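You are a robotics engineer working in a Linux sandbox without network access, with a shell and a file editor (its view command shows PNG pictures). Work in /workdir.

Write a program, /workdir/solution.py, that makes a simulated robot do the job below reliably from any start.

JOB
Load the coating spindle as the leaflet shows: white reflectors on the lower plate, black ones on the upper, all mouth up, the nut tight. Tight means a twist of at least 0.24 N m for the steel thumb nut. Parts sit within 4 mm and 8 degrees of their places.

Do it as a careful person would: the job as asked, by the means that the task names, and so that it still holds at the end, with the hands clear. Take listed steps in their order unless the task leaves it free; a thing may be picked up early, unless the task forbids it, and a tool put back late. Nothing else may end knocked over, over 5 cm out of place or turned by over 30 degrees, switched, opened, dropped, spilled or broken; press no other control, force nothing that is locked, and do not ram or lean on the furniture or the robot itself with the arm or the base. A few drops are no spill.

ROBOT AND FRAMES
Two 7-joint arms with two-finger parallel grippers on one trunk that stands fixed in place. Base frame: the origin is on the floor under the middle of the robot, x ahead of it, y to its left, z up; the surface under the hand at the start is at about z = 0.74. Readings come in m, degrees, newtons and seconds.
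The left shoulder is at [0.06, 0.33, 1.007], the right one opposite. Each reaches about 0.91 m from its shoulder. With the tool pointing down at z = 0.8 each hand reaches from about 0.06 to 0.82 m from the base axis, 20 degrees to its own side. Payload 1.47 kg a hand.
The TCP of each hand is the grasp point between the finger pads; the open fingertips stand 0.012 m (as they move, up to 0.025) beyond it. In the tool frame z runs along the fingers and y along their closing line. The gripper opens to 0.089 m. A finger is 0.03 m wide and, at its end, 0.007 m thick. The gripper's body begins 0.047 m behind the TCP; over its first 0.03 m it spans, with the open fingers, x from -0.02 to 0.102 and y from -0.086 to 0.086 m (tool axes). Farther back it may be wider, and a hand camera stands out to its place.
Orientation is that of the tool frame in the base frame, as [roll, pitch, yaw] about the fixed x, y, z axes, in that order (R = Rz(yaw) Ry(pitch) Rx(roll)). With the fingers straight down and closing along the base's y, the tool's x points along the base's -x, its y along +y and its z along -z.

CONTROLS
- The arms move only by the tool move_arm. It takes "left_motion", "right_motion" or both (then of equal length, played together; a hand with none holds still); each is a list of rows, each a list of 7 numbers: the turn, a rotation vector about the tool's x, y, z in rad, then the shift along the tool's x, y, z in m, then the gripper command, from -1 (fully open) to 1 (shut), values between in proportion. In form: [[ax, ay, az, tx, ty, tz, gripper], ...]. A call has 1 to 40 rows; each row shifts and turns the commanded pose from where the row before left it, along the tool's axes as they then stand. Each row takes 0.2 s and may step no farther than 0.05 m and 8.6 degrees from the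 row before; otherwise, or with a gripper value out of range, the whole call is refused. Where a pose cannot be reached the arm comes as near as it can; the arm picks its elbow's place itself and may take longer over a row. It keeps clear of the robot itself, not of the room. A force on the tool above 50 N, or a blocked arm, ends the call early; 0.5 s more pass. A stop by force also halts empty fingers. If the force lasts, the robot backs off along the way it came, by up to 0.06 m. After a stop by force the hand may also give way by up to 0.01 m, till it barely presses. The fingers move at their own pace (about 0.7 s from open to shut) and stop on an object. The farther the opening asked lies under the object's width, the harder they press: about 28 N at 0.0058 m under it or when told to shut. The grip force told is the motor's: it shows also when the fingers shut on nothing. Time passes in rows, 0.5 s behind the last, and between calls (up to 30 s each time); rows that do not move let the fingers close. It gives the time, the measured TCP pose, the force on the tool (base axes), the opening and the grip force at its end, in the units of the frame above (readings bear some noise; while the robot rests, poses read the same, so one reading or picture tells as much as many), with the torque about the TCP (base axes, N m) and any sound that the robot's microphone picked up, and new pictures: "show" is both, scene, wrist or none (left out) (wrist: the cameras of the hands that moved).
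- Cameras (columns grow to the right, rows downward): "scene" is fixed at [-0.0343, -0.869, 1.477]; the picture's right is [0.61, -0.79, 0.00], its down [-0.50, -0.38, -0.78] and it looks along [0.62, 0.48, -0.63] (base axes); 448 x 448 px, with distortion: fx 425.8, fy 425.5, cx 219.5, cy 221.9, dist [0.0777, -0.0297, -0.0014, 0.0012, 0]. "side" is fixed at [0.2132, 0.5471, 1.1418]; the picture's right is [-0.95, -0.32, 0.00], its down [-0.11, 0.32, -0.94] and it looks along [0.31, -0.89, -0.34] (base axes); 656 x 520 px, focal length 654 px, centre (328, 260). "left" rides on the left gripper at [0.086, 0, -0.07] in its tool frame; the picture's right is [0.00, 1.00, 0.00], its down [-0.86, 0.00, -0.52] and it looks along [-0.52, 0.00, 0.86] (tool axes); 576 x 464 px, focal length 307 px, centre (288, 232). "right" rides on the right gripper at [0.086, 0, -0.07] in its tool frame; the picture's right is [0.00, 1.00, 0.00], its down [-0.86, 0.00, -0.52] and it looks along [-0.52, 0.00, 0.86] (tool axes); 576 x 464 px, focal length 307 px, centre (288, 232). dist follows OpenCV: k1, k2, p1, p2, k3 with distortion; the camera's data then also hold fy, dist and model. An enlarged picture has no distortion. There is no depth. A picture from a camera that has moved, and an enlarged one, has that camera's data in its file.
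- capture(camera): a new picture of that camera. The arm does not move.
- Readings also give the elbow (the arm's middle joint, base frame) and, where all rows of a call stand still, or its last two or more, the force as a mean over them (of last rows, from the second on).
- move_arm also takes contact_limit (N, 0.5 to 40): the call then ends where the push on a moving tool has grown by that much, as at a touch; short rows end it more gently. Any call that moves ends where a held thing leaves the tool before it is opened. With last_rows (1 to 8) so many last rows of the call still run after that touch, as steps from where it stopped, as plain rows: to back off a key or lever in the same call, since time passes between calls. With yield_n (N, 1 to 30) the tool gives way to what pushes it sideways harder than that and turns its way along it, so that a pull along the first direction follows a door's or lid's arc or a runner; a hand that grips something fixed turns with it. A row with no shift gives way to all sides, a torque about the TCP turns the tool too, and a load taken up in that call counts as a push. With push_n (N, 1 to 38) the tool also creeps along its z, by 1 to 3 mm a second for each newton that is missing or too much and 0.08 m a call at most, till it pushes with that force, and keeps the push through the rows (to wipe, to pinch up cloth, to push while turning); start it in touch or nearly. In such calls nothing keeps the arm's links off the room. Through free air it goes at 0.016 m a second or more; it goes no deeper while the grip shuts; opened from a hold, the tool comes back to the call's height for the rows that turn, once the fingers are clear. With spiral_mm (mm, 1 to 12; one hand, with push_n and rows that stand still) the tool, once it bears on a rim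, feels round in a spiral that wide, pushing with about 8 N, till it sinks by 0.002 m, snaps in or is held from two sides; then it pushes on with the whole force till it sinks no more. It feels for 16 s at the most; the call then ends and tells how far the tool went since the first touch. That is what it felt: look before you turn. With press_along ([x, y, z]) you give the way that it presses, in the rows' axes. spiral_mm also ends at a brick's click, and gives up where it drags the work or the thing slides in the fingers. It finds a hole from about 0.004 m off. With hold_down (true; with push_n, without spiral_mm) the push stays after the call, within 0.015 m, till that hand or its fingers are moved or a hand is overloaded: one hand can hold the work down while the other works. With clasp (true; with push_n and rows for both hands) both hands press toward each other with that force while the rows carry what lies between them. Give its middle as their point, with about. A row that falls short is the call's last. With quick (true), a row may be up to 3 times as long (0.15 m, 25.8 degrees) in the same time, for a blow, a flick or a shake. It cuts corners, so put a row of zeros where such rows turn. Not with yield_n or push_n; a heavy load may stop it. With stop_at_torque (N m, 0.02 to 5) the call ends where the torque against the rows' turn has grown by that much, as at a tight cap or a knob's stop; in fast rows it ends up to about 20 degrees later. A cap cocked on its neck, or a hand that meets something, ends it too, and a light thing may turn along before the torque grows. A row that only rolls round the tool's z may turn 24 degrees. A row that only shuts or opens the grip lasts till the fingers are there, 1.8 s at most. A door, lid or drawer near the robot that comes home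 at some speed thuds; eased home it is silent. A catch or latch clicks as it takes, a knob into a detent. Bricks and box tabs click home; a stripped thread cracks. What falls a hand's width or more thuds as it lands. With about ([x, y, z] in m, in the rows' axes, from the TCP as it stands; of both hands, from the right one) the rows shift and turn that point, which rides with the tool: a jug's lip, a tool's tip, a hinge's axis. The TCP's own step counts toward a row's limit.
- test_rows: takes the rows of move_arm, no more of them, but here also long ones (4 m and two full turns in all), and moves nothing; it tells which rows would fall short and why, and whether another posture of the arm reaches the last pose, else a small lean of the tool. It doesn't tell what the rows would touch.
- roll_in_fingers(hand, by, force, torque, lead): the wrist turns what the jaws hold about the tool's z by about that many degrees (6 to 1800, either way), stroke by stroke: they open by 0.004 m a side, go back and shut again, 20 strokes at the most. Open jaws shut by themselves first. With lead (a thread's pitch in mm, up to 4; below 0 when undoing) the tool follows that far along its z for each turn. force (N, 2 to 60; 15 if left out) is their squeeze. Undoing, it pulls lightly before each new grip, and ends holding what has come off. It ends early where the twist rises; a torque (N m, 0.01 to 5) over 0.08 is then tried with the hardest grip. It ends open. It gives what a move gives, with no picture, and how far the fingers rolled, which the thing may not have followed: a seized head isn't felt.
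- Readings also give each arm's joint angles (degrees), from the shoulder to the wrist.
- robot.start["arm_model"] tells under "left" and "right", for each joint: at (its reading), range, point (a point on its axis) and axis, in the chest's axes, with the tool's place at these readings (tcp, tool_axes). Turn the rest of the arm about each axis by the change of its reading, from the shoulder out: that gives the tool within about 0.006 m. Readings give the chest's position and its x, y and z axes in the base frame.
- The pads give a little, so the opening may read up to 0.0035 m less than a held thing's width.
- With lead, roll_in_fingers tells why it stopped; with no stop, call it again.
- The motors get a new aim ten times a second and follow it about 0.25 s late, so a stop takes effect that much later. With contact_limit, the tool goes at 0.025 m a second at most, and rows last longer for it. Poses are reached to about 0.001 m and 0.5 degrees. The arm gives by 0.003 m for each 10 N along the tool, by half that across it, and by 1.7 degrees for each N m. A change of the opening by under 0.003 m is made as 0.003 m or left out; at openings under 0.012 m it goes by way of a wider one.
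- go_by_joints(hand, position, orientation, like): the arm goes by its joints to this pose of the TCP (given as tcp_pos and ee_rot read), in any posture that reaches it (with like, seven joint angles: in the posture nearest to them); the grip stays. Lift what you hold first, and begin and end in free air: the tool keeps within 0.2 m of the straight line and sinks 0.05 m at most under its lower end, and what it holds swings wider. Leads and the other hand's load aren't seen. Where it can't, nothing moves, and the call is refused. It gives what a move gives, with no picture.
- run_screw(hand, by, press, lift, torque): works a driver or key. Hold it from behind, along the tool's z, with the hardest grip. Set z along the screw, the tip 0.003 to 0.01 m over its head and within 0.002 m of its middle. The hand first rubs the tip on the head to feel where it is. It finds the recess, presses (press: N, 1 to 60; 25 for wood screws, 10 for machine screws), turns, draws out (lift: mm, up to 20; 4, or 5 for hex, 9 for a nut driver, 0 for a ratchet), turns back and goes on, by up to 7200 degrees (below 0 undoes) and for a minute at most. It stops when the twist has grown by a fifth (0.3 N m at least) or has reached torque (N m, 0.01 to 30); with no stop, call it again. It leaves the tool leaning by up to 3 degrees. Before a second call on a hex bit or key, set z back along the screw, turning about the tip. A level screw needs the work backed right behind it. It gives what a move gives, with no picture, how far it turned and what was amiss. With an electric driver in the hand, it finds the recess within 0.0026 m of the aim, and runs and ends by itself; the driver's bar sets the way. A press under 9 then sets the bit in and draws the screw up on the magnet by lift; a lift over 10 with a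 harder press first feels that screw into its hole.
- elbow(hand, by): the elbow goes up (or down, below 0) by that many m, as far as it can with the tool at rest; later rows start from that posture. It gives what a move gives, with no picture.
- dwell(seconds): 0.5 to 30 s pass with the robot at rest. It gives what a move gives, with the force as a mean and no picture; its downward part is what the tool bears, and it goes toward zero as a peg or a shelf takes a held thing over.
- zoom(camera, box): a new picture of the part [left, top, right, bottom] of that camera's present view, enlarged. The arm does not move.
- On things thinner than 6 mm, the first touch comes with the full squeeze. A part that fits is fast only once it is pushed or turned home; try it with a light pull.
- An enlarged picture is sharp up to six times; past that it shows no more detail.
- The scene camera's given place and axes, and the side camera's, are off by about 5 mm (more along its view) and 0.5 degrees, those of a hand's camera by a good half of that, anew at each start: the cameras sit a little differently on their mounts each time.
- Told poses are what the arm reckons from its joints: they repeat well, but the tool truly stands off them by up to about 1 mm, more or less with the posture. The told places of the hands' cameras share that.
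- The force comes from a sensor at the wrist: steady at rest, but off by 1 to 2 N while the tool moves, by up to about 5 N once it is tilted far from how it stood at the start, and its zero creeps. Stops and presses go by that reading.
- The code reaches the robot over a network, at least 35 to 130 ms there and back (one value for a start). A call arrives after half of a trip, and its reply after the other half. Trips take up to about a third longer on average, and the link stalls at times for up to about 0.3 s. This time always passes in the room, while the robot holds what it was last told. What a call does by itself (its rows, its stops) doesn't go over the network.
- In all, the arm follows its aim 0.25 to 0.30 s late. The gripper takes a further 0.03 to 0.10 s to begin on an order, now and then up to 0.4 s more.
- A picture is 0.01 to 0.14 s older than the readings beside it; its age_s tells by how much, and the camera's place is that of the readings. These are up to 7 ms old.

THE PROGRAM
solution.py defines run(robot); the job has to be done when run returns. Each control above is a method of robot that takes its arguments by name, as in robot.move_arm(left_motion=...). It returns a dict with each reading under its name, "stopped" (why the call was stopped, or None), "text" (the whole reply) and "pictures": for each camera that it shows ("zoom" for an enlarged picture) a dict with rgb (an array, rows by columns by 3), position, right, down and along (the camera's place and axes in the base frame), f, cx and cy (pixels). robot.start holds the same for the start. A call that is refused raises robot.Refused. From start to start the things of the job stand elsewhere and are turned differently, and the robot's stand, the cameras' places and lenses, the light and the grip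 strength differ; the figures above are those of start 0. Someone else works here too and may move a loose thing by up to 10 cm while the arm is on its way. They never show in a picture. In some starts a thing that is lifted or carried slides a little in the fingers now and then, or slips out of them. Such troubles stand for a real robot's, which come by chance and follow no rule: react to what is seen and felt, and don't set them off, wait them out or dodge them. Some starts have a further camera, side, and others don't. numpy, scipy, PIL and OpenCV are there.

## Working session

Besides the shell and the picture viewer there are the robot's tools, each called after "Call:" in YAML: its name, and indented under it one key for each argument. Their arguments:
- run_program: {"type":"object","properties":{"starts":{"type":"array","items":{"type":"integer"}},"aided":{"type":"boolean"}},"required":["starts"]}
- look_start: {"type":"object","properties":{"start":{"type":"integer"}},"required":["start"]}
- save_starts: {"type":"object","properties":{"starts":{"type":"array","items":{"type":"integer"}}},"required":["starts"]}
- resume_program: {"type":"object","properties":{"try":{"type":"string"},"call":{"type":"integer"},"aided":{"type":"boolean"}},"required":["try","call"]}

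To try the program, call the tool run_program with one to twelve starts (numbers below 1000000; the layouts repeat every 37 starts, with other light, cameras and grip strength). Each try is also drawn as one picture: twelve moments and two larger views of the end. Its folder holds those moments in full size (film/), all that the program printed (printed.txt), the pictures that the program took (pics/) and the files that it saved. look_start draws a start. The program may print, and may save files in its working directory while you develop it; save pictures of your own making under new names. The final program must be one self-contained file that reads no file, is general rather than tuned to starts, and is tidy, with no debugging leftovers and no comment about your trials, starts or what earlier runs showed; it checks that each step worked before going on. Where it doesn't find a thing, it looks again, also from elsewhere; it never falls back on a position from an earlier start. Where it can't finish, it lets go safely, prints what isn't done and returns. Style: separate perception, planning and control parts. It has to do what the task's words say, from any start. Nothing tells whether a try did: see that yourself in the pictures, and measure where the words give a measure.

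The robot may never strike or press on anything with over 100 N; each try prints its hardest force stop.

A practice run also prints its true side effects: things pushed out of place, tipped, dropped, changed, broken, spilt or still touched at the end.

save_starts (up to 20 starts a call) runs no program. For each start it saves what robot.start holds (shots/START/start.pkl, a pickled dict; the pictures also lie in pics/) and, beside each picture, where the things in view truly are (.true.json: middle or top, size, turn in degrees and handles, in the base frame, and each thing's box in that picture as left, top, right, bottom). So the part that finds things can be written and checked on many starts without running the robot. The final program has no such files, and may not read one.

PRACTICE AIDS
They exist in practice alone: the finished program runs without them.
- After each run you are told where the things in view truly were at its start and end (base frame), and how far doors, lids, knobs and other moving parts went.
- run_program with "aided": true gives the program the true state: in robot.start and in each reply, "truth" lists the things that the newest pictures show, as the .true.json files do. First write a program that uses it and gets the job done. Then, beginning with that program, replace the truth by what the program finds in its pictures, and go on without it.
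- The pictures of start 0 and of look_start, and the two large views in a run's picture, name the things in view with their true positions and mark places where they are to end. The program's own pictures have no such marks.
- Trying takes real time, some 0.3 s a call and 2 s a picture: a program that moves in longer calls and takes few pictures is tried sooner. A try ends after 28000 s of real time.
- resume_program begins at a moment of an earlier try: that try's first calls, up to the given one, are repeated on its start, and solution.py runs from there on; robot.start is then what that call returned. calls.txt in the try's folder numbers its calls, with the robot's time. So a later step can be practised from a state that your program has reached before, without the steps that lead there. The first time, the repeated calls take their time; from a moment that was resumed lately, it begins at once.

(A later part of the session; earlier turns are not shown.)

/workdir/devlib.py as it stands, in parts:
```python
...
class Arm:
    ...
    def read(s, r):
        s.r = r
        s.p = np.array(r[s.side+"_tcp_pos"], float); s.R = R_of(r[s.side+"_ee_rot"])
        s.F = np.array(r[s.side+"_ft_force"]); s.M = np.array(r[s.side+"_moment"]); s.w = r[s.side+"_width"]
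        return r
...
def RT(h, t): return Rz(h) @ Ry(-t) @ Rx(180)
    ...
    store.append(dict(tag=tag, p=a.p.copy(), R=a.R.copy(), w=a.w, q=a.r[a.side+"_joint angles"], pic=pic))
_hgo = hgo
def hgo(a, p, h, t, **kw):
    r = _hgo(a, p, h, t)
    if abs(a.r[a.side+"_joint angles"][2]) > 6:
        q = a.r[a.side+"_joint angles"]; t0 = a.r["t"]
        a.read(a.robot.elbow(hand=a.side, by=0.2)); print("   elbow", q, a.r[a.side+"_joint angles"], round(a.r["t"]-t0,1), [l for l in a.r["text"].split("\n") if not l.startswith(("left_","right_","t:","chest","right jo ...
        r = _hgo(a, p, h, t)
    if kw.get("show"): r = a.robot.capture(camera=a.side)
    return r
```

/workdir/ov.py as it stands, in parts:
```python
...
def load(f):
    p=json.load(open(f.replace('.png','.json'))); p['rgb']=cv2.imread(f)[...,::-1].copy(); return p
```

Call:
run_program:
  starts: [0]

```text
start 0: the program crashed; ended at 128 s after 147 calls; force stops 0; side effects: none; picture: runs/008_start0/film.png
truly, at the start (base frame, m): tier plate middle [0.728, -0.228, 0.753], turned -96.0 degrees; brass spacer middle [0.53, -0.454, 0.751], turned -132.0 degrees; white raw reflector middle [0.406, -0.455, 0.756], turned -72.0 degrees; white raw reflector middle [0.685, -0.071, 0.756], turned -52.0 degrees; white raw reflector middle [0.802, -0.47, 0.756], turned -178.0 degrees; white raw reflector middle [0.493, -0.115, 0.756], turned 1.0 degrees; tier plate middle [0.742, -0.607, 0.753], turned -82.0 degrees; brass spacer middle [0.516, -0.388, 0.751], turned 15.0 degrees; black raw reflector middle [0.643, -0.751, 0.756], turned -48.0 degrees; black raw reflector middle [0.46, -0.634, 0.756], turned 171.0 degrees; black raw reflector middle [0.532, -0.291, 0.756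], turned -148.0 degrees; black raw reflector middle [0.59, -0.551, 0.756], turned 105.0 degrees; shield disc middle [0.61, 0.069, 0.747], turned -148.0 degrees; lot ring middle [0.384, -0.145, 0.745], turned 75.0 degrees; steel thumb nut middle [0.577, -0.116, 0.747], turned 24.0 degrees; coating spindle middle [0.66, -0.39, 0.815], turned -90.0 degrees
truly, at the end (base frame, m): tier plate middle [0.728, -0.228, 0.753], turned -96.0 degrees; brass spacer middle [0.53, -0.454, 0.751], turned -132.0 degrees; white raw reflector middle [0.406, -0.455, 0.756], turned -72.0 degrees; white raw reflector middle [0.685, -0.071, 0.756], turned -52.0 degrees; white raw reflector middle [0.802, -0.47, 0.756], turned -178.0 degrees; white raw reflector middle [0.493, -0.115, 0.756], turned 1.0 degrees; tier plate middle [0.742, -0.607, 0.753], turned -82.0 degrees; brass spacer middle [0.516, -0.388, 0.751], turned 15.0 degrees; black raw reflector middle [0.643, -0.751, 0.756], turned -48.0 degrees; black raw reflector middle [0.46, -0.634, 0.756], turned 171.0 degrees; black raw reflector middle [0.532, -0.291, 0.756], turned -148.0 degrees; black raw reflector middle [0.59, -0.551, 0.756], turned 105.0 degrees; shield disc middle [0.61, 0.069, 0.747], turned -148.0 degrees; lot ring middle [0.384, -0.145, 0.745], turned 75.0 degrees; steel thumb nut middle [0.577, -0.116, 0.747], turned 24.0 degrees
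14.5] [38.5, 27.2, -18.0, 105.1, 10.7, 49.7, -14.5] 0.9 ['right hand out of reach, approached as far as the arm can: row 1']
nut 110.3 [ 0.5769 -0.1159  0.8311] [-179.8, -0.1, 30.0] F [ 0.  -0.3  0.2] M [0.05 0.02 0.  ] w 0.0887 0.0 [38.4, 27.2, -17.9, 105.4, 10.9, 49.0, -14.8] None
   elbow [39.9, 30.4, -20.3, 98.9, 8.7, 64.3, -13.3] [39.9, 30.4, -20.3, 98.8, 8.7, 64.4, -13.3] 0.8 ['right hand out of reach, approached as far as the arm can: row 1']
nut 113.2 [ 0.5511 -0.1315  0.8318] [-179.9, 12.5, 30.5] F [ 0.  -0.3  0.2] M [ 0.06 -0.01  0.  ] w 0.0887 0.1 [39.4, 31.0, -20.0, 98.0, 9.0, 65.3, -14.2] None
   elbow [37.7, -4.5, -13.8, 137.4, 7.5, 17.1, -13.0] [37.7, -4.4, -13.7, 137.3, 7.6, 17.1, -13.0] 0.9 ['right hand out of reach, approached as far as the arm can: row 1']
   elbow [48.1, 16.6, -12.0, 111.6, -2.3, 21.9, 9.7] [48.2, 16.5, -11.9, 111.9, -2.3, 21.5, 9.9] 0.9 ['right hand out of reach, approached as far as the arm can: row 1']
   elbow [45.8, 28.8, -9.4, 115.9, -0.4, 5.1, 9.0] [45.7, 28.9, -9.3, 115.8, -0.4, 5.1, 9.0] 0.9 ['right hand out of reach, approached as far as the arm can: row 1']
shield 124.6 [0.5748 0.0489 0.8317] [-179.5, -31.2, 29.4] F [ 0.3 -0.2  0.2] M [0.05 0.05 0.01] w 0.0887 0.1 [45.4, 28.9, -9.0, 116.2, 0.0, 4.3, 9.2] None
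   elbow [43.9, 36.1, -7.8, 89.4, 5.3, 55.1, 14.5] [43.9, 35.9, -7.8, 89.5, 5.3, 55.1, 14.5] 0.9 ['right hand out of reach, approached as far as the arm can: row 1']
shield 128.0 [0.5443 0.0456 0.8318] [179.7, 0.2, 20.0] F [ 0.  -0.3  0.4] M [ 0.06  0.01 -0.01] w 0.0887 0.1 [44.0, 36.0, -7.7, 89.6, 5.3, 55.0, 14.6] None
Traceback (most recent call last):
  File "solution.py", line 99, in run
    keep(S, name, a, zoom_at(robot, "right", pic, P, max(48,px*1.15)))
                     ~~~~~~~^^^^^^^^^^^^^^^^^^^^^^^^^^^^^^^^^^^^^^^^^
  File "solution.py", line 48, in zoom_at
    return robot.zoom(camera=cam, box=[int(u-half), int(v-h), int(u+half), int(v+h)])["pictures"]["zoom"]
           ~~~~~~~~~~^^^^^^^^^^^^^^^^^^^^^^^^^^^^^^^^^^^^^^^^^^^^^^^^^^^^^^^^^^^^^^^^
Refused: -23 is not a number from 0 to 464
```

```bash
cd /workdir; grep elbow runs/008_start0/printed.txt | cut -c1-150 | head -14
```

```text
   elbow [-42.9, 34.8, 49.9, 84.4, -27.3, 73.4, 139.7] [-26.1, 27.6, 25.3, 85.4, -12.4, 69.7, 131.0] 1.3 ['right hand out of reach, approached as far 
   elbow [-8.4, 31.1, 22.8, 82.5, -41.4, 79.5, 114.3] [-8.4, 31.1, 22.9, 82.5, -41.4, 79.4, 114.3] 0.9 ['right hand out of reach, approached as far as
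   elbow [-30.3, 31.7, 32.6, 81.4, -17.6, 72.0, 63.8] [-22.6, 29.5, 21.6, 81.9, -11.3, 70.7, 60.1] 1.1 ['right hand out of reach, approached as far as
   elbow [-27.6, 31.9, 30.1, 80.3, -16.1, 72.1, 3.8] [-16.9, 29.6, 15.1, 80.6, -7.7, 70.9, -0.8] 1.1 ['right hand out of reach, approached as far as t
   elbow [-24.7, 3.6, 18.4, 128.1, 7.1, 18.5, -12.9] [-24.7, 3.7, 18.4, 128.0, 7.0, 18.7, -12.8] 0.9 ['right hand out of reach, approached as far as t
   elbow [-24.7, 1.2, 26.7, 134.5, 72.4, -1.9, -71.3] [-24.6, 1.2, 26.7, 134.6, 72.0, -2.0, -70.9] 0.9 ['right hand out of reach, approached as far as
   elbow [-17.9, 28.5, 17.1, 82.5, -8.8, 70.2, -59.9] [-17.9, 28.4, 17.2, 82.6, -8.7, 70.1, -59.8] 1.0 ['right hand out of reach, approached as far as
   elbow [-37.8, 38.9, 27.9, 72.5, 12.1, 80.2, -107.1] [-29.3, 37.0, 14.7, 72.0, 20.1, 81.8, -111.4] 1.1 ['right hand out of reach, approached as far 
   elbow [-17.3, 26.2, 15.4, 85.9, -7.2, 68.8, -131.0] [-17.3, 26.2, 15.4, 85.9, -7.2, 68.8, -130.9] 0.9 ['right hand out of reach, approached as far 
   elbow [-22.0, -11.7, 13.4, 140.4, 18.6, 22.0, -23.2] [-21.9, -11.7, 13.4, 140.4, 18.6, 22.1, -23.4] 0.9 ['right hand out of reach, approached as fa
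   elbow [-21.3, -9.6, 13.2, 141.8, 19.3, 18.8, -24.7] [-21.3, -9.6, 13.3, 141.8, 19.2, 18.8, -24.7] 0.9 ['right hand out of reach, approached as far 
   elbow [-1.0, 1.6, -8.1, 146.8, 81.8, 5.0, -89.4] [-1.1, 1.7, -8.0, 146.9, 81.4, 5.0, -89.0] 0.9 ['right hand out of reach, approached as far as the
   elbow [1.3, 13.9, -16.5, 123.6, 5.3, 43.1, -18.7] [1.3, 13.9, -16.4, 123.7, 5.4, 43.0, -18.7] 0.9 ['right hand out of reach, approached as far as t
   elbow [1.8, 16.6, -17.1, 118.1, 1.8, 57.6, -16.4] [1.7, 16.6, -17.1, 118.0, 1.9, 57.7, -16.4] 0.9 ['right hand out of reach, approached as far as t
```

```bash
cd /workdir; mkdir -p src; cat > src/a_geometry.py <<'EOF'
"""Load the coating spindle in the order of its leaflet.

The file has four parts: geometry (frames and the shapes of the parts), perception, planning, and
control (the arm's moves and the job itself). Lengths are in metres and angles in degrees, except
that the shapes are written in millimetres and joint vectors are in radians.
"""
from dataclasses import dataclass, field, replace

import cv2
import numpy as np
from scipy.optimize import least_squares
from scipy.spatial.transform import Rotation

# ======================================================================================== geometry

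MM = 1e-3
UP = np.array([0.0, 0.0, 1.0])


def turn(axis, degrees):
    return Rotation.from_euler(axis, degrees, degrees=True).as_matrix()


def wrap(degrees, period=360.0):
    return (degrees + period / 2) % period - period / 2


def bearing(vector):
    return float(np.degrees(np.arctan2(vector[1], vector[0])))


def toward(degrees):
    return np.array([np.cos(np.radians(degrees)), np.sin(np.radians(degrees)), 0.0])


@dataclass(frozen=True)
class Frame:
    """A place p and an orientation R."""
    p: np.ndarray
    R: np.ndarray = field(default_factory=lambda: np.eye(3))

    def __matmul__(self, other):
        return Frame(self.apply(other.p), self.R @ other.R)

    def apply(self, points):
        return np.asarray(points) @ self.R.T + self.p

    def local(self, points):
        return (np.asarray(points) - self.p) @ self.R

    def inverse(self):
        return Frame(-self.R.T @ self.p, self.R.T)

    def shifted(self, by):
        return Frame(self.p + by, self.R)

    def nudged(self, step):
        """Shifted by step[:3] and turned about its own origin by the rotation vector step[3:]."""
        return Frame(self.p + step[:3], Rotation.from_rotvec(step[3:6]).as_matrix() @ self.R)

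    @property
    def lean(self):
        return float(np.degrees(np.arccos(np.clip(self.R[2, 2], -1, 1))))

    @property
    def yaw(self):
        return bearing(self.R[:, 0])


def tool_axes(heading, tilt):
    """The tool with its camera toward heading, and its fingers tilted that way from straight down."""
    return turn("z", heading) @ turn("y", -tilt) @ turn("x", 180)

EOF
cat > src/c_kin.py <<'EOF'

class Kinematics:
    """One arm's joints. Every method works on a stack of joint vectors or poses."""

    def __init__(self, start, side):
        model = start["arm_model"][side]
        chest = Frame(np.array(start["chest position"]), np.array(start["chest axes"]).T)
        axes = np.array(model["axis"]) @ chest.R.T
        self.axes = axes / np.linalg.norm(axes, axis=1, keepdims=True)
        self.points = chest.apply(model["point"])
        self.zero = np.radians(model["at"])
        self.limits = np.radians(model["range"])
        tool = Rotation.from_matrix(np.array(model["tool_axes"]).T).as_matrix()
        self.tool = chest @ Frame(np.array(model["tcp"]), tool)
        self.shoulder = self.points[0]
        self.sense = np.sign(self.axes[0, 2])

    def forward(self, q):
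        """The tool's places and axes, the Jacobians, and the points of the joints."""
        R, shift = np.tile(np.eye(3), (len(q), 1, 1)), np.zeros((len(q), 3))
        axes, points = [], []
        for i in range(7):
            axes.append(R @ self.axes[i])
            points.append(R @ self.points[i] + shift)
            R = R @ Rotation.from_rotvec(np.outer(q[:, i] - self.zero[i], self.axes[i])).as_matrix()
            shift = points[-1] - R @ self.points[i]
        axes, points = np.stack(axes, 1), np.stack(points, 1)
        p = R @ self.tool.p + shift
        jacobian = np.concatenate([np.cross(axes, p[:, None] - points), axes], 2).transpose(0, 2, 1)
        return p, R @ self.tool.R, jacobian, points

    def converge(self, q, p, R, rounds, hold_elbow=False):
        """Least joint motion from q to the poses; also tells which of them were reached."""
        for _ in range(rounds):
            at, axes, jacobian, _ = self.forward(q)
            miss = np.hstack([p - at, Rotation.from_matrix(R @ axes.transpose(0, 2, 1)).as_rotvec()])
            if hold_elbow:
                jacobian[:, :, 2] = 0
            damping = (2e-5 + 0.05 * (miss ** 2).sum(1))[:, None, None] * np.eye(6)
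            across = jacobian.transpose(0, 2, 1)
            q = q + (across @ np.linalg.solve(jacobian @ across + damping, miss[..., None]))[..., 0]
        at, axes, _, _ = self.forward(q)
        reached = (np.linalg.norm(p - at, axis=1) < MM) & (np.abs(R - axes).max((1, 2)) < 0.01)
        return q, reached & (self.slack(q) > 0)

    def slack(self, q):
        """Degrees left to the nearest joint limit or to the fully stretched elbow."""
        room = np.degrees(np.minimum(q - self.limits[:, 0], self.limits[:, 1] - q)).min(1)
        return np.minimum(room - 4, STRETCHED_ELBOW_SIGN * 0 + np.degrees(q[:, 3]) - 28)

    def upright(self, p, R):
        """The postures with the elbow straight up that reach these poses."""
        out = p - 0.2 * R[:, :, 2] - self.shoulder
        radial = np.arctan2(out[:, 1], out[:, 0])
        heading = np.arctan2(R[:, 0, 1], -R[:, 1, 1])
        q = np.tile(np.radians([0.0, 25, 0, 95, 0, 55, 0]), (len(p), 1))
        q[:, 0] = self.sense * radial
        q[:, 6] = self.sense * wrap(radial - heading, 2 * np.pi)
        return self.converge(q, p, R, 25, hold_elbow=True)

EOF
sed -i 's/STRETCHED_ELBOW_SIGN \* 0 + //' src/c_kin.py
python3 - <<'EOF'
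exec(open('src/a_geometry.py').read()+open('src/c_kin.py').read())
import pickle,time
st=pickle.load(open('shots/0/start.pkl','rb'))
K=Kinematics(st,'right')
for j4 in (5,15,20,25,28,35,45):
    pts=K.forward(np.radians([[0,30,0,j4,0,50,0]]))[3][0]; print(j4,np.linalg.norm(pts[4]-pts[0]).round(4),end='; ')
print()
for side in ('right','left'):
  K=Kinematics(st,side)
  for tilt in (0,15,30,40,50):
    for h in (0,45,90,140):
        r=np.arange(0.2,0.95,0.01); p=K.shoulder*[1,1,0]+np.c_[r,0*r,0*r+0.775]; R=np.tile(tool_axes(h,tilt),(len(r),1,1))
        t=time.time(); q,ok=K.upright(p,R)
        if side=='right' or h==45: print(side,tilt,h,(r[ok].min().round(2),r[ok].max().round(2),ok.sum()) if ok.any() else None, np.degrees(q[35]).round(), round(time.time()-t,2))
EOF
```

```text
5 0.6409; 15 0.6473; 20 0.6486; 25 0.6487; 28 0.6482; 35 0.6452; 45 0.6369; 
right 0 0 (np.float64(0.23), np.float64(0.72), np.int64(50)) [ -0.  30.   0. 109.   0.  40.  -0.] 0.01
right 0 45 (np.float64(0.23), np.float64(0.72), np.int64(50)) [ -0.  30.   0. 109.   0.  40. -45.] 0.01
right 0 90 (np.float64(0.23), np.float64(0.72), np.int64(50)) [ -0.  30.   0. 109.   0.  40. -90.] 0.01
right 0 140 (np.float64(0.23), np.float64(0.72), np.int64(50)) [  -0.   30.    0.  109.    0.   40. -140.] 0.01
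right 15 0 (np.float64(0.3), np.float64(0.78), np.int64(49)) [ -0.  25.   0. 124.   0.  15.  -0.] 0.01
right 15 45 (np.float64(0.26), np.float64(0.76), np.int64(51)) [ -2.  27.   0. 119.  25.  26. -69.] 0.01
right 15 90 (np.float64(0.22), np.float64(0.72), np.int64(51)) [  -5.   32.    0.  108.   22.   44. -111.] 0.01
right 15 140 (np.float64(0.2), np.float64(0.67), np.int64(48)) [  -3.   38.    0.   95.   10.   60. -149.] 0.01
right 30 0 (np.float64(0.34), np.float64(0.83), np.int64(50)) [ -0.  26.   0. 135.  -0. -11.   0.] 0.01
right 30 45 (np.float64(0.26), np.float64(0.8), np.int64(55)) [  -3.   26.    0.  122.   64.   24. -106.] 0.01
right 30 90 (np.float64(0.2), np.float64(0.71), np.int64(52)) [ -10.   35.    0.  104.   38.   54. -126.] 0.01
right 30 140 (np.float64(0.2), np.float64(0.61), np.int64(42)) [  -7.   50.    0.   76.   16.   81. -153.] 0.01
right 40 0 (np.float64(0.35), np.float64(0.85), np.int64(51)) [ -0.  30.   0. 139.  -0. -29.   0.] 0.01
right 40 45 (np.float64(0.26), np.float64(0.81), np.int64(56)) [  -6.   26.    0.  122.   84.   30. -127.] 0.01
right 40 90 (np.float64(0.2), np.float64(0.7), np.int64(51)) [ -14.   39.    0.  100.   45.   62. -133.] 0.01
right 40 140 (np.float64(0.2), np.float64(0.58), np.int64(39)) [  -9.   60.    0.   59.   20.   96. -153.] 0.01
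right 50 0 (np.float64(0.32), np.float64(0.87), np.int64(56)) [ -0.  36.   0. 141.  -0. -47.  -0.] 0.01
right 50 45 (np.float64(0.25), np.float64(0.82), np.int64(58)) [ -10.   28.    0.  123.   97.   39. -141.] 0.01
right 50 90 (np.float64(0.2), np.float64(0.69), np.int64(50)) [ -17.   43.    0.   96.   51.   70. -138.] 0.01
right 50 140 (np.float64(0.22), np.float64(0.54), np.int64(33)) [ -11.   81.    0.   24.   25.  118. -148.] 0.01
left 0 45 (np.float64(0.23), np.float64(0.72), np.int64(50)) [  0.  30.   0. 109.  -0.  40.  45.] 0.01
left 15 45 (np.float64(0.26), np.float64(0.76), np.int64(51)) [  2.  27.   0. 119. -25.  26.  69.] 0.01
left 30 45 (np.float64(0.26), np.float64(0.8), np.int64(55)) [  3.  26.   0. 122. -64.  24. 106.] 0.01
left 40 45 (np.float64(0.26), np.float64(0.81), np.int64(56)) [  6.  26.   0. 122. -84.  30. 127.] 0.01
left 50 45 (np.float64(0.25), np.float64(0.82), np.int64(58)) [ 10.  28.   0. 123. -97.  39. 141.] 0.01
```

```bash
cd /workdir
python3 - <<'EOF'
s=open('devlib.py').read()
s=s[:s.index('_hgo = hgo')]
s=s.replace("    return robot.zoom(camera=cam, box=[int(u-half), int(v-h), int(u+half), int(v+h)])","    if cam in ('left','right'):\n        half=min(half,287); h=min(h,231); u=np.clip(u,half,576-half); v=np.clip(v,h,464-h)\n    return robot.zoom(camera=cam, box=[int(u-half), int(v-h), int(u+half), int(v+h)])")
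s+='''
_hgo = hgo
def hgo(a, p, h, t, **kw):
    r = _hgo(a, p, h, t)
    if abs(a.r[a.side+"_joint angles"][2]) > 4:
        q = a.r[a.side+"_joint angles"]; t0 = a.r["t"]
        K = Kinematics(a.robot.start, a.side); q0 = np.radians([q]); q0[0,2] = 0
        qq, ok = K.converge(q0, np.array([p],float), RT(h,t)[None], 25, True)
        try:
            a.read(a.robot.go_by_joints(hand=a.side, position=[float(v) for v in p], orientation=Rot.from_matrix(RT(h,t)).as_euler("xyz",degrees=True).tolist(), like=np.degrees(qq[0]).tolist()))
        except a.robot.Refused as e: print("REFUSED", e)
        print("   joints", q, np.degrees(qq[0]).round(), a.r[a.side+"_joint angles"], round(a.r["t"]-t0,1), (1000*(a.p-p)).round(1), [l for l in a.r["text"].split("\\n") if not l.startswith(("left_","right_","t:","chest","right joints"))])
    if kw.get("show"): r = a.robot.capture(camera=a.side)
    return r
'''
open('devlib.py','w').write(s)
EOF
cat src/a_geometry.py src/c_kin.py devlib.py body.py > solution.py
```

```text
(no output)
```

Call:
run_program:
  starts: [0]

```text
start 0: the program ran to its end; ended at 144 s after 150 calls; force stops 0; side effects: none; picture: runs/009_start0/film.png
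truly, at the start (base frame, m): tier plate middle [0.728, -0.228, 0.753], turned -96.0 degrees; brass spacer middle [0.53, -0.454, 0.751], turned -132.0 degrees; white raw reflector middle [0.406, -0.455, 0.756], turned -72.0 degrees; white raw reflector middle [0.685, -0.071, 0.756], turned -52.0 degrees; white raw reflector middle [0.802, -0.47, 0.756], turned -178.0 degrees; white raw reflector middle [0.493, -0.115, 0.756], turned 1.0 degrees; tier plate middle [0.742, -0.607, 0.753], turned -82.0 degrees; brass spacer middle [0.516, -0.388, 0.751], turned 15.0 degrees; black raw reflector middle [0.643, -0.751, 0.756], turned -48.0 degrees; black raw reflector middle [0.46, -0.634, 0.756], turned 171.0 degrees; black raw reflector middle [0.532, -0.291, 0.756], turned -148.0 degrees; black raw reflector middle [0.59, -0.551, 0.756], turned 105.0 degrees; shield disc middle [0.61, 0.069, 0.747], turned -148.0 degrees; lot ring middle [0.384, -0.145, 0.745], turned 75.0 degrees; steel thumb nut middle [0.577, -0.116, 0.747], turned 24.0 degrees; coating spindle middle [0.66, -0.39, 0.815], turned -90.0 degrees
truly, at the end (base frame, m): tier plate middle [0.728, -0.228, 0.753], turned -96.0 degrees; brass spacer middle [0.53, -0.454, 0.751], turned -132.0 degrees; white raw reflector middle [0.406, -0.455, 0.756], turned -72.0 degrees; white raw reflector middle [0.685, -0.071, 0.756], turned -52.0 degrees; white raw reflector middle [0.802, -0.47, 0.756], turned -178.0 degrees; white raw reflector middle [0.493, -0.115, 0.756], turned 1.0 degrees; tier plate middle [0.742, -0.607, 0.753], turned -82.0 degrees; brass spacer middle [0.516, -0.388, 0.751], turned 15.0 degrees; black raw reflector middle [0.643, -0.751, 0.756], turned -48.0 degrees; black raw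 reflector middle [0.46, -0.634, 0.756], turned 171.0 degrees; black raw reflector middle [0.532, -0.291, 0.756], turned -148.0 degrees; black raw reflector middle [0.59, -0.551, 0.756], turned 105.0 degrees; shield disc middle [0.61, 0.069, 0.747], turned -148.0 degrees; lot ring middle [0.384, -0.145, 0.745], turned 75.0 degrees; steel thumb nut middle [0.577, -0.116, 0.747], turned 24.0 degrees; coating spindle middle [0.66, -0.39, 0.815], turned -90.0 degrees
-0.1, 19.7] F [ 0.2 -0.2  0. ] M [ 0.05  0.03 -0.01] w 0.0887 0.0 [36.6, 35.5, 1.5, 90.0, -1.1, 54.4, 18.7] None
shield 112.2 [0.5156 0.0348 0.8315] [-179.9, 11.9, 20.3] F [ 0.1 -0.3  0.2] M [ 0.07  0.01 -0.01] w 0.0887 0.0 [35.0, 39.0, 3.2, 82.6, 1.7, 69.8, 16.6] None
   joints [49.4, 28.7, -11.9, 111.2, -19.6, 13.2, 38.1] [ 38.  28.   0. 110. -34.  16.  49.] [38.0, 28.3, -0.4, 110.0, -33.8, 15.4, 48.4] 1.2 [ 0.1 -0.3  0.2] []
   joints [33.5, 18.4, 6.5, 107.1, -24.5, 28.2, 38.2] [ 39.  18.   0. 107. -21.  28.  36.] [37.5, 18.3, 2.1, 107.2, -21.9, 27.7, 36.4] 0.9 [ 0.3 -0.8 -0.3] []
   joints [15.2, 15.4, -5.5, 112.7, -10.8, 21.8, 19.0] [ 10.  15.   0. 113. -13.  22.  21.] [10.3, 15.6, -0.6, 112.4, -13.6, 21.9, 20.9] 1.7 [0.4 0.5 0.4] []
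   joints [13.9, 27.4, -6.0, 116.2, -18.4, 6.1, 27.6] [  7.  27.   0. 115. -30.   8.  36.] [9.5, 27.4, -1.9, 115.3, -25.9, 7.4, 32.8] 1.0 [0.2 0.1 0.7] []
plate 124.5 [ 0.6882 -0.2279  0.8387] [-180.0, -30.9, 0.0] F [ 0.3 -0.4  0.1] M [0.08 0.05 0.01] w 0.0887 0.0 [9.5, 27.4, -1.9, 115.3, -25.9, 7.4, 32.8] None
   joints [-9.2, 35.8, 20.8, 91.4, -14.5, 55.5, -3.7] [  7.  34.   0.  92.   0.  55. -13.] [7.1, 34.1, 0.2, 91.3, 0.2, 54.7, -12.8] 1.2 [-0.  -1.2  0. ] []
plate 127.5 [ 0.6622 -0.2531  0.838 ] [-179.7, 0.1, 20.0] F [ 0.  -0.3  0.1] M [ 0.05  0.01 -0.01] w 0.0887 0.1 [7.1, 34.1, 0.2, 91.3, 0.2, 54.7, -12.8] None
plate 128.7 [ 0.6335 -0.2614  0.8387] [179.9, 11.9, 20.0] F [ 0.2 -0.1  0. ] M [0.04 0.01 0.01] w 0.0887 0.1 [8.4, 37.5, -0.8, 83.9, -2.3, 70.3, -11.3] None
   joints [0.4, 26.0, 9.2, 115.1, 10.4, 10.1, -22.1] [ 10.  26.   0. 114.  26.  11. -34.] [9.1, 25.7, 1.1, 114.5, 22.7, 11.2, -31.3] 1.0 [0.2 0.6 0.2] []
   joints [-13.5, -12.0, -32.3, 139.4, 29.9, 32.5, -69.2] [-47. -10.   0. 139.  40.  36. -76.] [-44.5, -10.2, -2.0, 138.9, 39.3, 35.3, -76.0] 1.5 [ 0.1  0.2 -0.4] []
black 138.6 [ 0.4196 -0.6334  0.8411] [-179.8, -30.8, -0.1] F [ 0.6 -0.2  0.4] M [ 0.03  0.1  -0.02] w 0.0887 0.0 [-40.6, 4.3, -2.7, 140.7, 62.1, 23.7, -98.8] None
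   joints [-28.4, 15.8, -9.4, 119.4, 3.7, 45.0, -40.0] [-37.  16.   0. 119.   0.  45. -37.] [-37.3, 15.5, 0.0, 119.6, 0.3, 44.8, -37.5] 0.9 [-0.1  0.1  0.2] []
black 141.1 [ 0.4599 -0.6339  0.8412] [-179.9, -0.3, 0.0] F [ 0.2 -0.2  0.1] M [ 0.05  0.03 -0.01] w 0.0887 0.1 [-37.3, 15.5, 0.0, 119.6, 0.3, 44.8, -37.5] None
black 142.2 [ 0.4296 -0.6341  0.8408] [179.9, 12.3, 0.0] F [ 0.  -0.4  0.2] M [ 0.07 -0.01  0.  ] w 0.0887 0.0 [-34.2, 18.0, -2.3, 114.5, -7.8, 57.7, -31.7] None
```

```bash
cd /workdir; d=$(ls -d runs/* | tail -1); grep -E "joints|REF|STOP" $d/printed.txt | cut -c1-220 | head -14; ls $d
```

```text
   joints [-42.9, 34.8, 49.9, 84.4, -27.3, 73.4, 139.7] [ -6.  26.   0.  85.   0.  69. 124.] [-6.7, 25.9, 0.4, 85.2, -0.2, 69.1, 123.8] 2.6 [-0.8  0.2 -0.8] []
   joints [-13.5, 28.1, 9.3, 82.1, -4.3, 70.1, 56.2] [-6. 28.  0. 82.  0. 70. 54.] [-7.7, 27.8, 1.6, 82.3, -0.6, 69.8, 53.9] 1.0 [-0.3 -0.4 -0.4] []
   joints [-13.2, 29.2, 10.5, 80.8, -5.8, 70.6, -2.1] [-6. 29.  0. 81.  0. 70. -6.] [-6.2, 28.3, 0.7, 81.6, -0.3, 69.8, -5.3] 0.9 [-0.3 -0.1  0.3] []
   joints [-95.7, 7.1, 90.5, 142.9, 9.1, -7.9, -17.5] [  2.   1.   0. 134.  75.  -2. -73.] [-2.4, 1.3, 4.5, 134.1, 74.3, -1.5, -72.9] 2.7 [0.6 0.5 0.2] []
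   joints [-0.2, 27.4, -6.5, 83.1, 3.3, 69.5, -66.9] [ -5.  28.   0.  83.   0.  70. -65.] [-5.3, 27.5, 0.3, 82.9, -0.1, 69.5, -64.8] 1.0 [-0.3 -0.5 -0.4] []
   joints [-26.7, 36.4, 10.7, 72.1, 22.3, 82.2, -112.6] [ -20.   36.    0.   72.   28.   84. -116.] [-19.9, 36.2, 0.3, 71.9, 28.0, 83.8, -115.6] 1.0 [ 0.4  0.5 -0.1] []
   joints [-8.6, -19.0, -8.7, 150.9, 19.5, 19.0, -34.6] [-17. -19.   0. 150.  26.  20. -39.] [-14.1, -18.7, -2.9, 150.6, 23.7, 19.7, -37.6] 1.0 [-0.2 -0.4  0. ] []
   joints [8.5, 1.6, -17.9, 147.0, 81.1, 5.6, -88.9] [ -9.   2.   0. 147.  81.   5. -89.] [8.5, 1.5, -17.8, 147.1, 80.8, 5.5, -88.5] 1.0 [-0.1  0.1  0.1] []
   joints [10.3, 14.8, -25.8, 123.6, 9.0, 43.2, -21.2] [-15.  13.   0. 123.   0.  43. -15.] [-14.5, 13.5, -0.3, 123.3, 0.0, 43.4, -14.8] 1.3 [-0.7 -0.3  0.2] []
   joints [-21.5, -18.0, 4.8, 149.2, 27.1, 21.9, -39.5] [-17. -18.   0. 150.  24.  21. -37.] [-16.7, -18.1, -0.3, 149.5, 23.7, 21.3, -37.2] 0.9 [ 1.  -0.1  0.4] []
   joints [-23.6, -48.5, -5.0, 169.1, 18.6, 33.0, -41.2] [-28. -48.   0. 169.  25.  34. -46.] [-26.6, -48.2, -1.3, 168.6, 23.3, 34.0, -44.3] 0.9 [0.4 0.1 0.8] []
   joints [3.6, -27.3, -25.8, 175.6, 39.8, 0.2, -62.4] [-16. -24.   0. 171.  72.   8. -86.] [-14.0, -23.5, -1.4, 171.2, 71.4, 7.4, -84.7] 2.2 [-0.1  0.4 -0.5] []
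   joints [-49.0, -8.4, 29.3, 148.0, 7.1, 39.3, -25.6] [-20.  -7.   0. 148.   0.  39. -20.] [-20.2, -7.2, 0.3, 148.0, -0.1, 39.1, -19.9] 1.5 [-0.1 -0.4 -0.2] []
   joints [-5.9, -31.2, -21.7, 176.0, 18.7, 6.9, -45.8] [-19. -29.   0. 173.  53.  12. -69.] [-18.6, -28.6, -0.2, 173.1, 52.3, 11.5, -68.1] 1.4 [-0.   0.  -0.3] []
S.pkl
calls.txt
film
film.png
pics
printed.txt
solution.py
```

```bash
cd /workdir
cat > meas.py <<'EOF'
exec(open('src/a_geometry.py').read())
import pickle
from scipy.ndimage import map_coordinates
S=pickle.load(open('runs/009_start0/S.pkl','rb'))
class V:
    def __init__(s,d):
        p=d['pic']; s.tag=d['tag']; s.rgb=p['rgb']; s.f=p['f']; s.c=np.array([p['cx'],p['cy']])
        s.cam=Frame(np.array(p['position']),Rotation.from_matrix(np.c_[p['right'],p['down'],p['along']]).as_matrix())
        im=np.sqrt(s.rgb.astype(np.float32)); im=cv2.GaussianBlur(im,(0,0),1.0)
        s.g=np.dstack([cv2.Sobel(im,-1,1,0)/8,cv2.Sobel(im,-1,0,1)/8]); s.tool=Frame(d['p'],d['R'])
    def proj(s,P,cal):
        c=s.cam@Frame(np.zeros(3)).nudged(cal); q=c.local(P); return s.f*q[...,:2]/q[...,2:]+s.c-0.5
    def samp(s,uv):
        sh=uv.shape[:-1]; m=uv.reshape(-1,2).astype(np.float32); n=len(m); k=-n%1000
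        m=np.vstack([m,np.zeros((k,2),np.float32)]).reshape(-1,1000,2)
        return np.dstack([cv2.remap(s.g[...,:3],m,None,cv2.INTER_CUBIC),cv2.remap(s.g[...,3:],m,None,cv2.INTER_CUBIC)]).reshape(-1,6)[:n].reshape(*sh,6)
views=[V(d) for d in S]
def circ(c,r,z,n=72):
    a=np.arange(n)*2*np.pi/n; return np.c_[c[0]+r*np.cos(a),c[1]+r*np.sin(a),np.full(n,z)],np.c_[-np.sin(a),np.cos(a),0*a]
def strength(v,P,T,cal,offs=None):
    uv=v.proj(P,cal); t=v.proj(P+1e-4*T,cal)-uv; t/=np.linalg.norm(t,axis=-1,keepdims=True); n=np.stack([t[...,1],-t[...,0]],-1)
    if offs is not None: g=v.samp(uv[:,None]+offs[None,:,None]*n[:,None]); nn=n[:,None]
    else: g=v.samp(uv); nn=n
    return np.linalg.norm(g[...,:3]*nn[...,:1]+g[...,3:]*nn[...,1:],axis=-1),uv,n
EOF
python3 - <<'EOF'
exec(open('meas.py').read())
print([(i,v.tag) for i,v in enumerate(views)])
ims=[v.rgb for v in views if v.tag in('white','black','plate','hub','shield')]+[views[0].rgb,views[8].rgb,views[7].rgb]
ims=[cv2.resize((255*(i/255)**0.75).astype(np.uint8),(346,278),interpolation=cv2.INTER_AREA) for i in ims]
cv2.imwrite('m.png',np.vstack([np.hstack(ims[i:i+6]) for i in (0,6,12)])[...,::-1])
EOF
```

```text
[(0, 'cal'), (1, 'cal_tip'), (2, 'cal'), (3, 'cal_tip'), (4, 'cal'), (5, 'cal_tip'), (6, 'cal'), (7, 'cal_tip'), (8, 'cal'), (9, 'cal_tip'), (10, 'cal'), (11, 'cal_tip'), (12, 'cal'), (13, 'cal_tip'), (14, 'cal'), (15, 'cal_tip'), (16, 'cal'), (17, 'cal_tip'), (18, 'spacer'), (19, 'spacer'), (20, 'spacer'), (21, 'white'), (22, 'white'), (23, 'white'), (24, 'ring'), (25, 'ring'), (26, 'ring'), (27, 'nut'), (28, 'nut'), (29, 'nut'), (30, 'shield'), (31, 'shield'), (32, 'shield'), (33, 'plate'), (34, 'hub'), (35, 'plate'), (36, 'hub'), (37, 'plate'), (38, 'hub'), (39, 'black'), (40, 'black'), (41, 'black')]
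```

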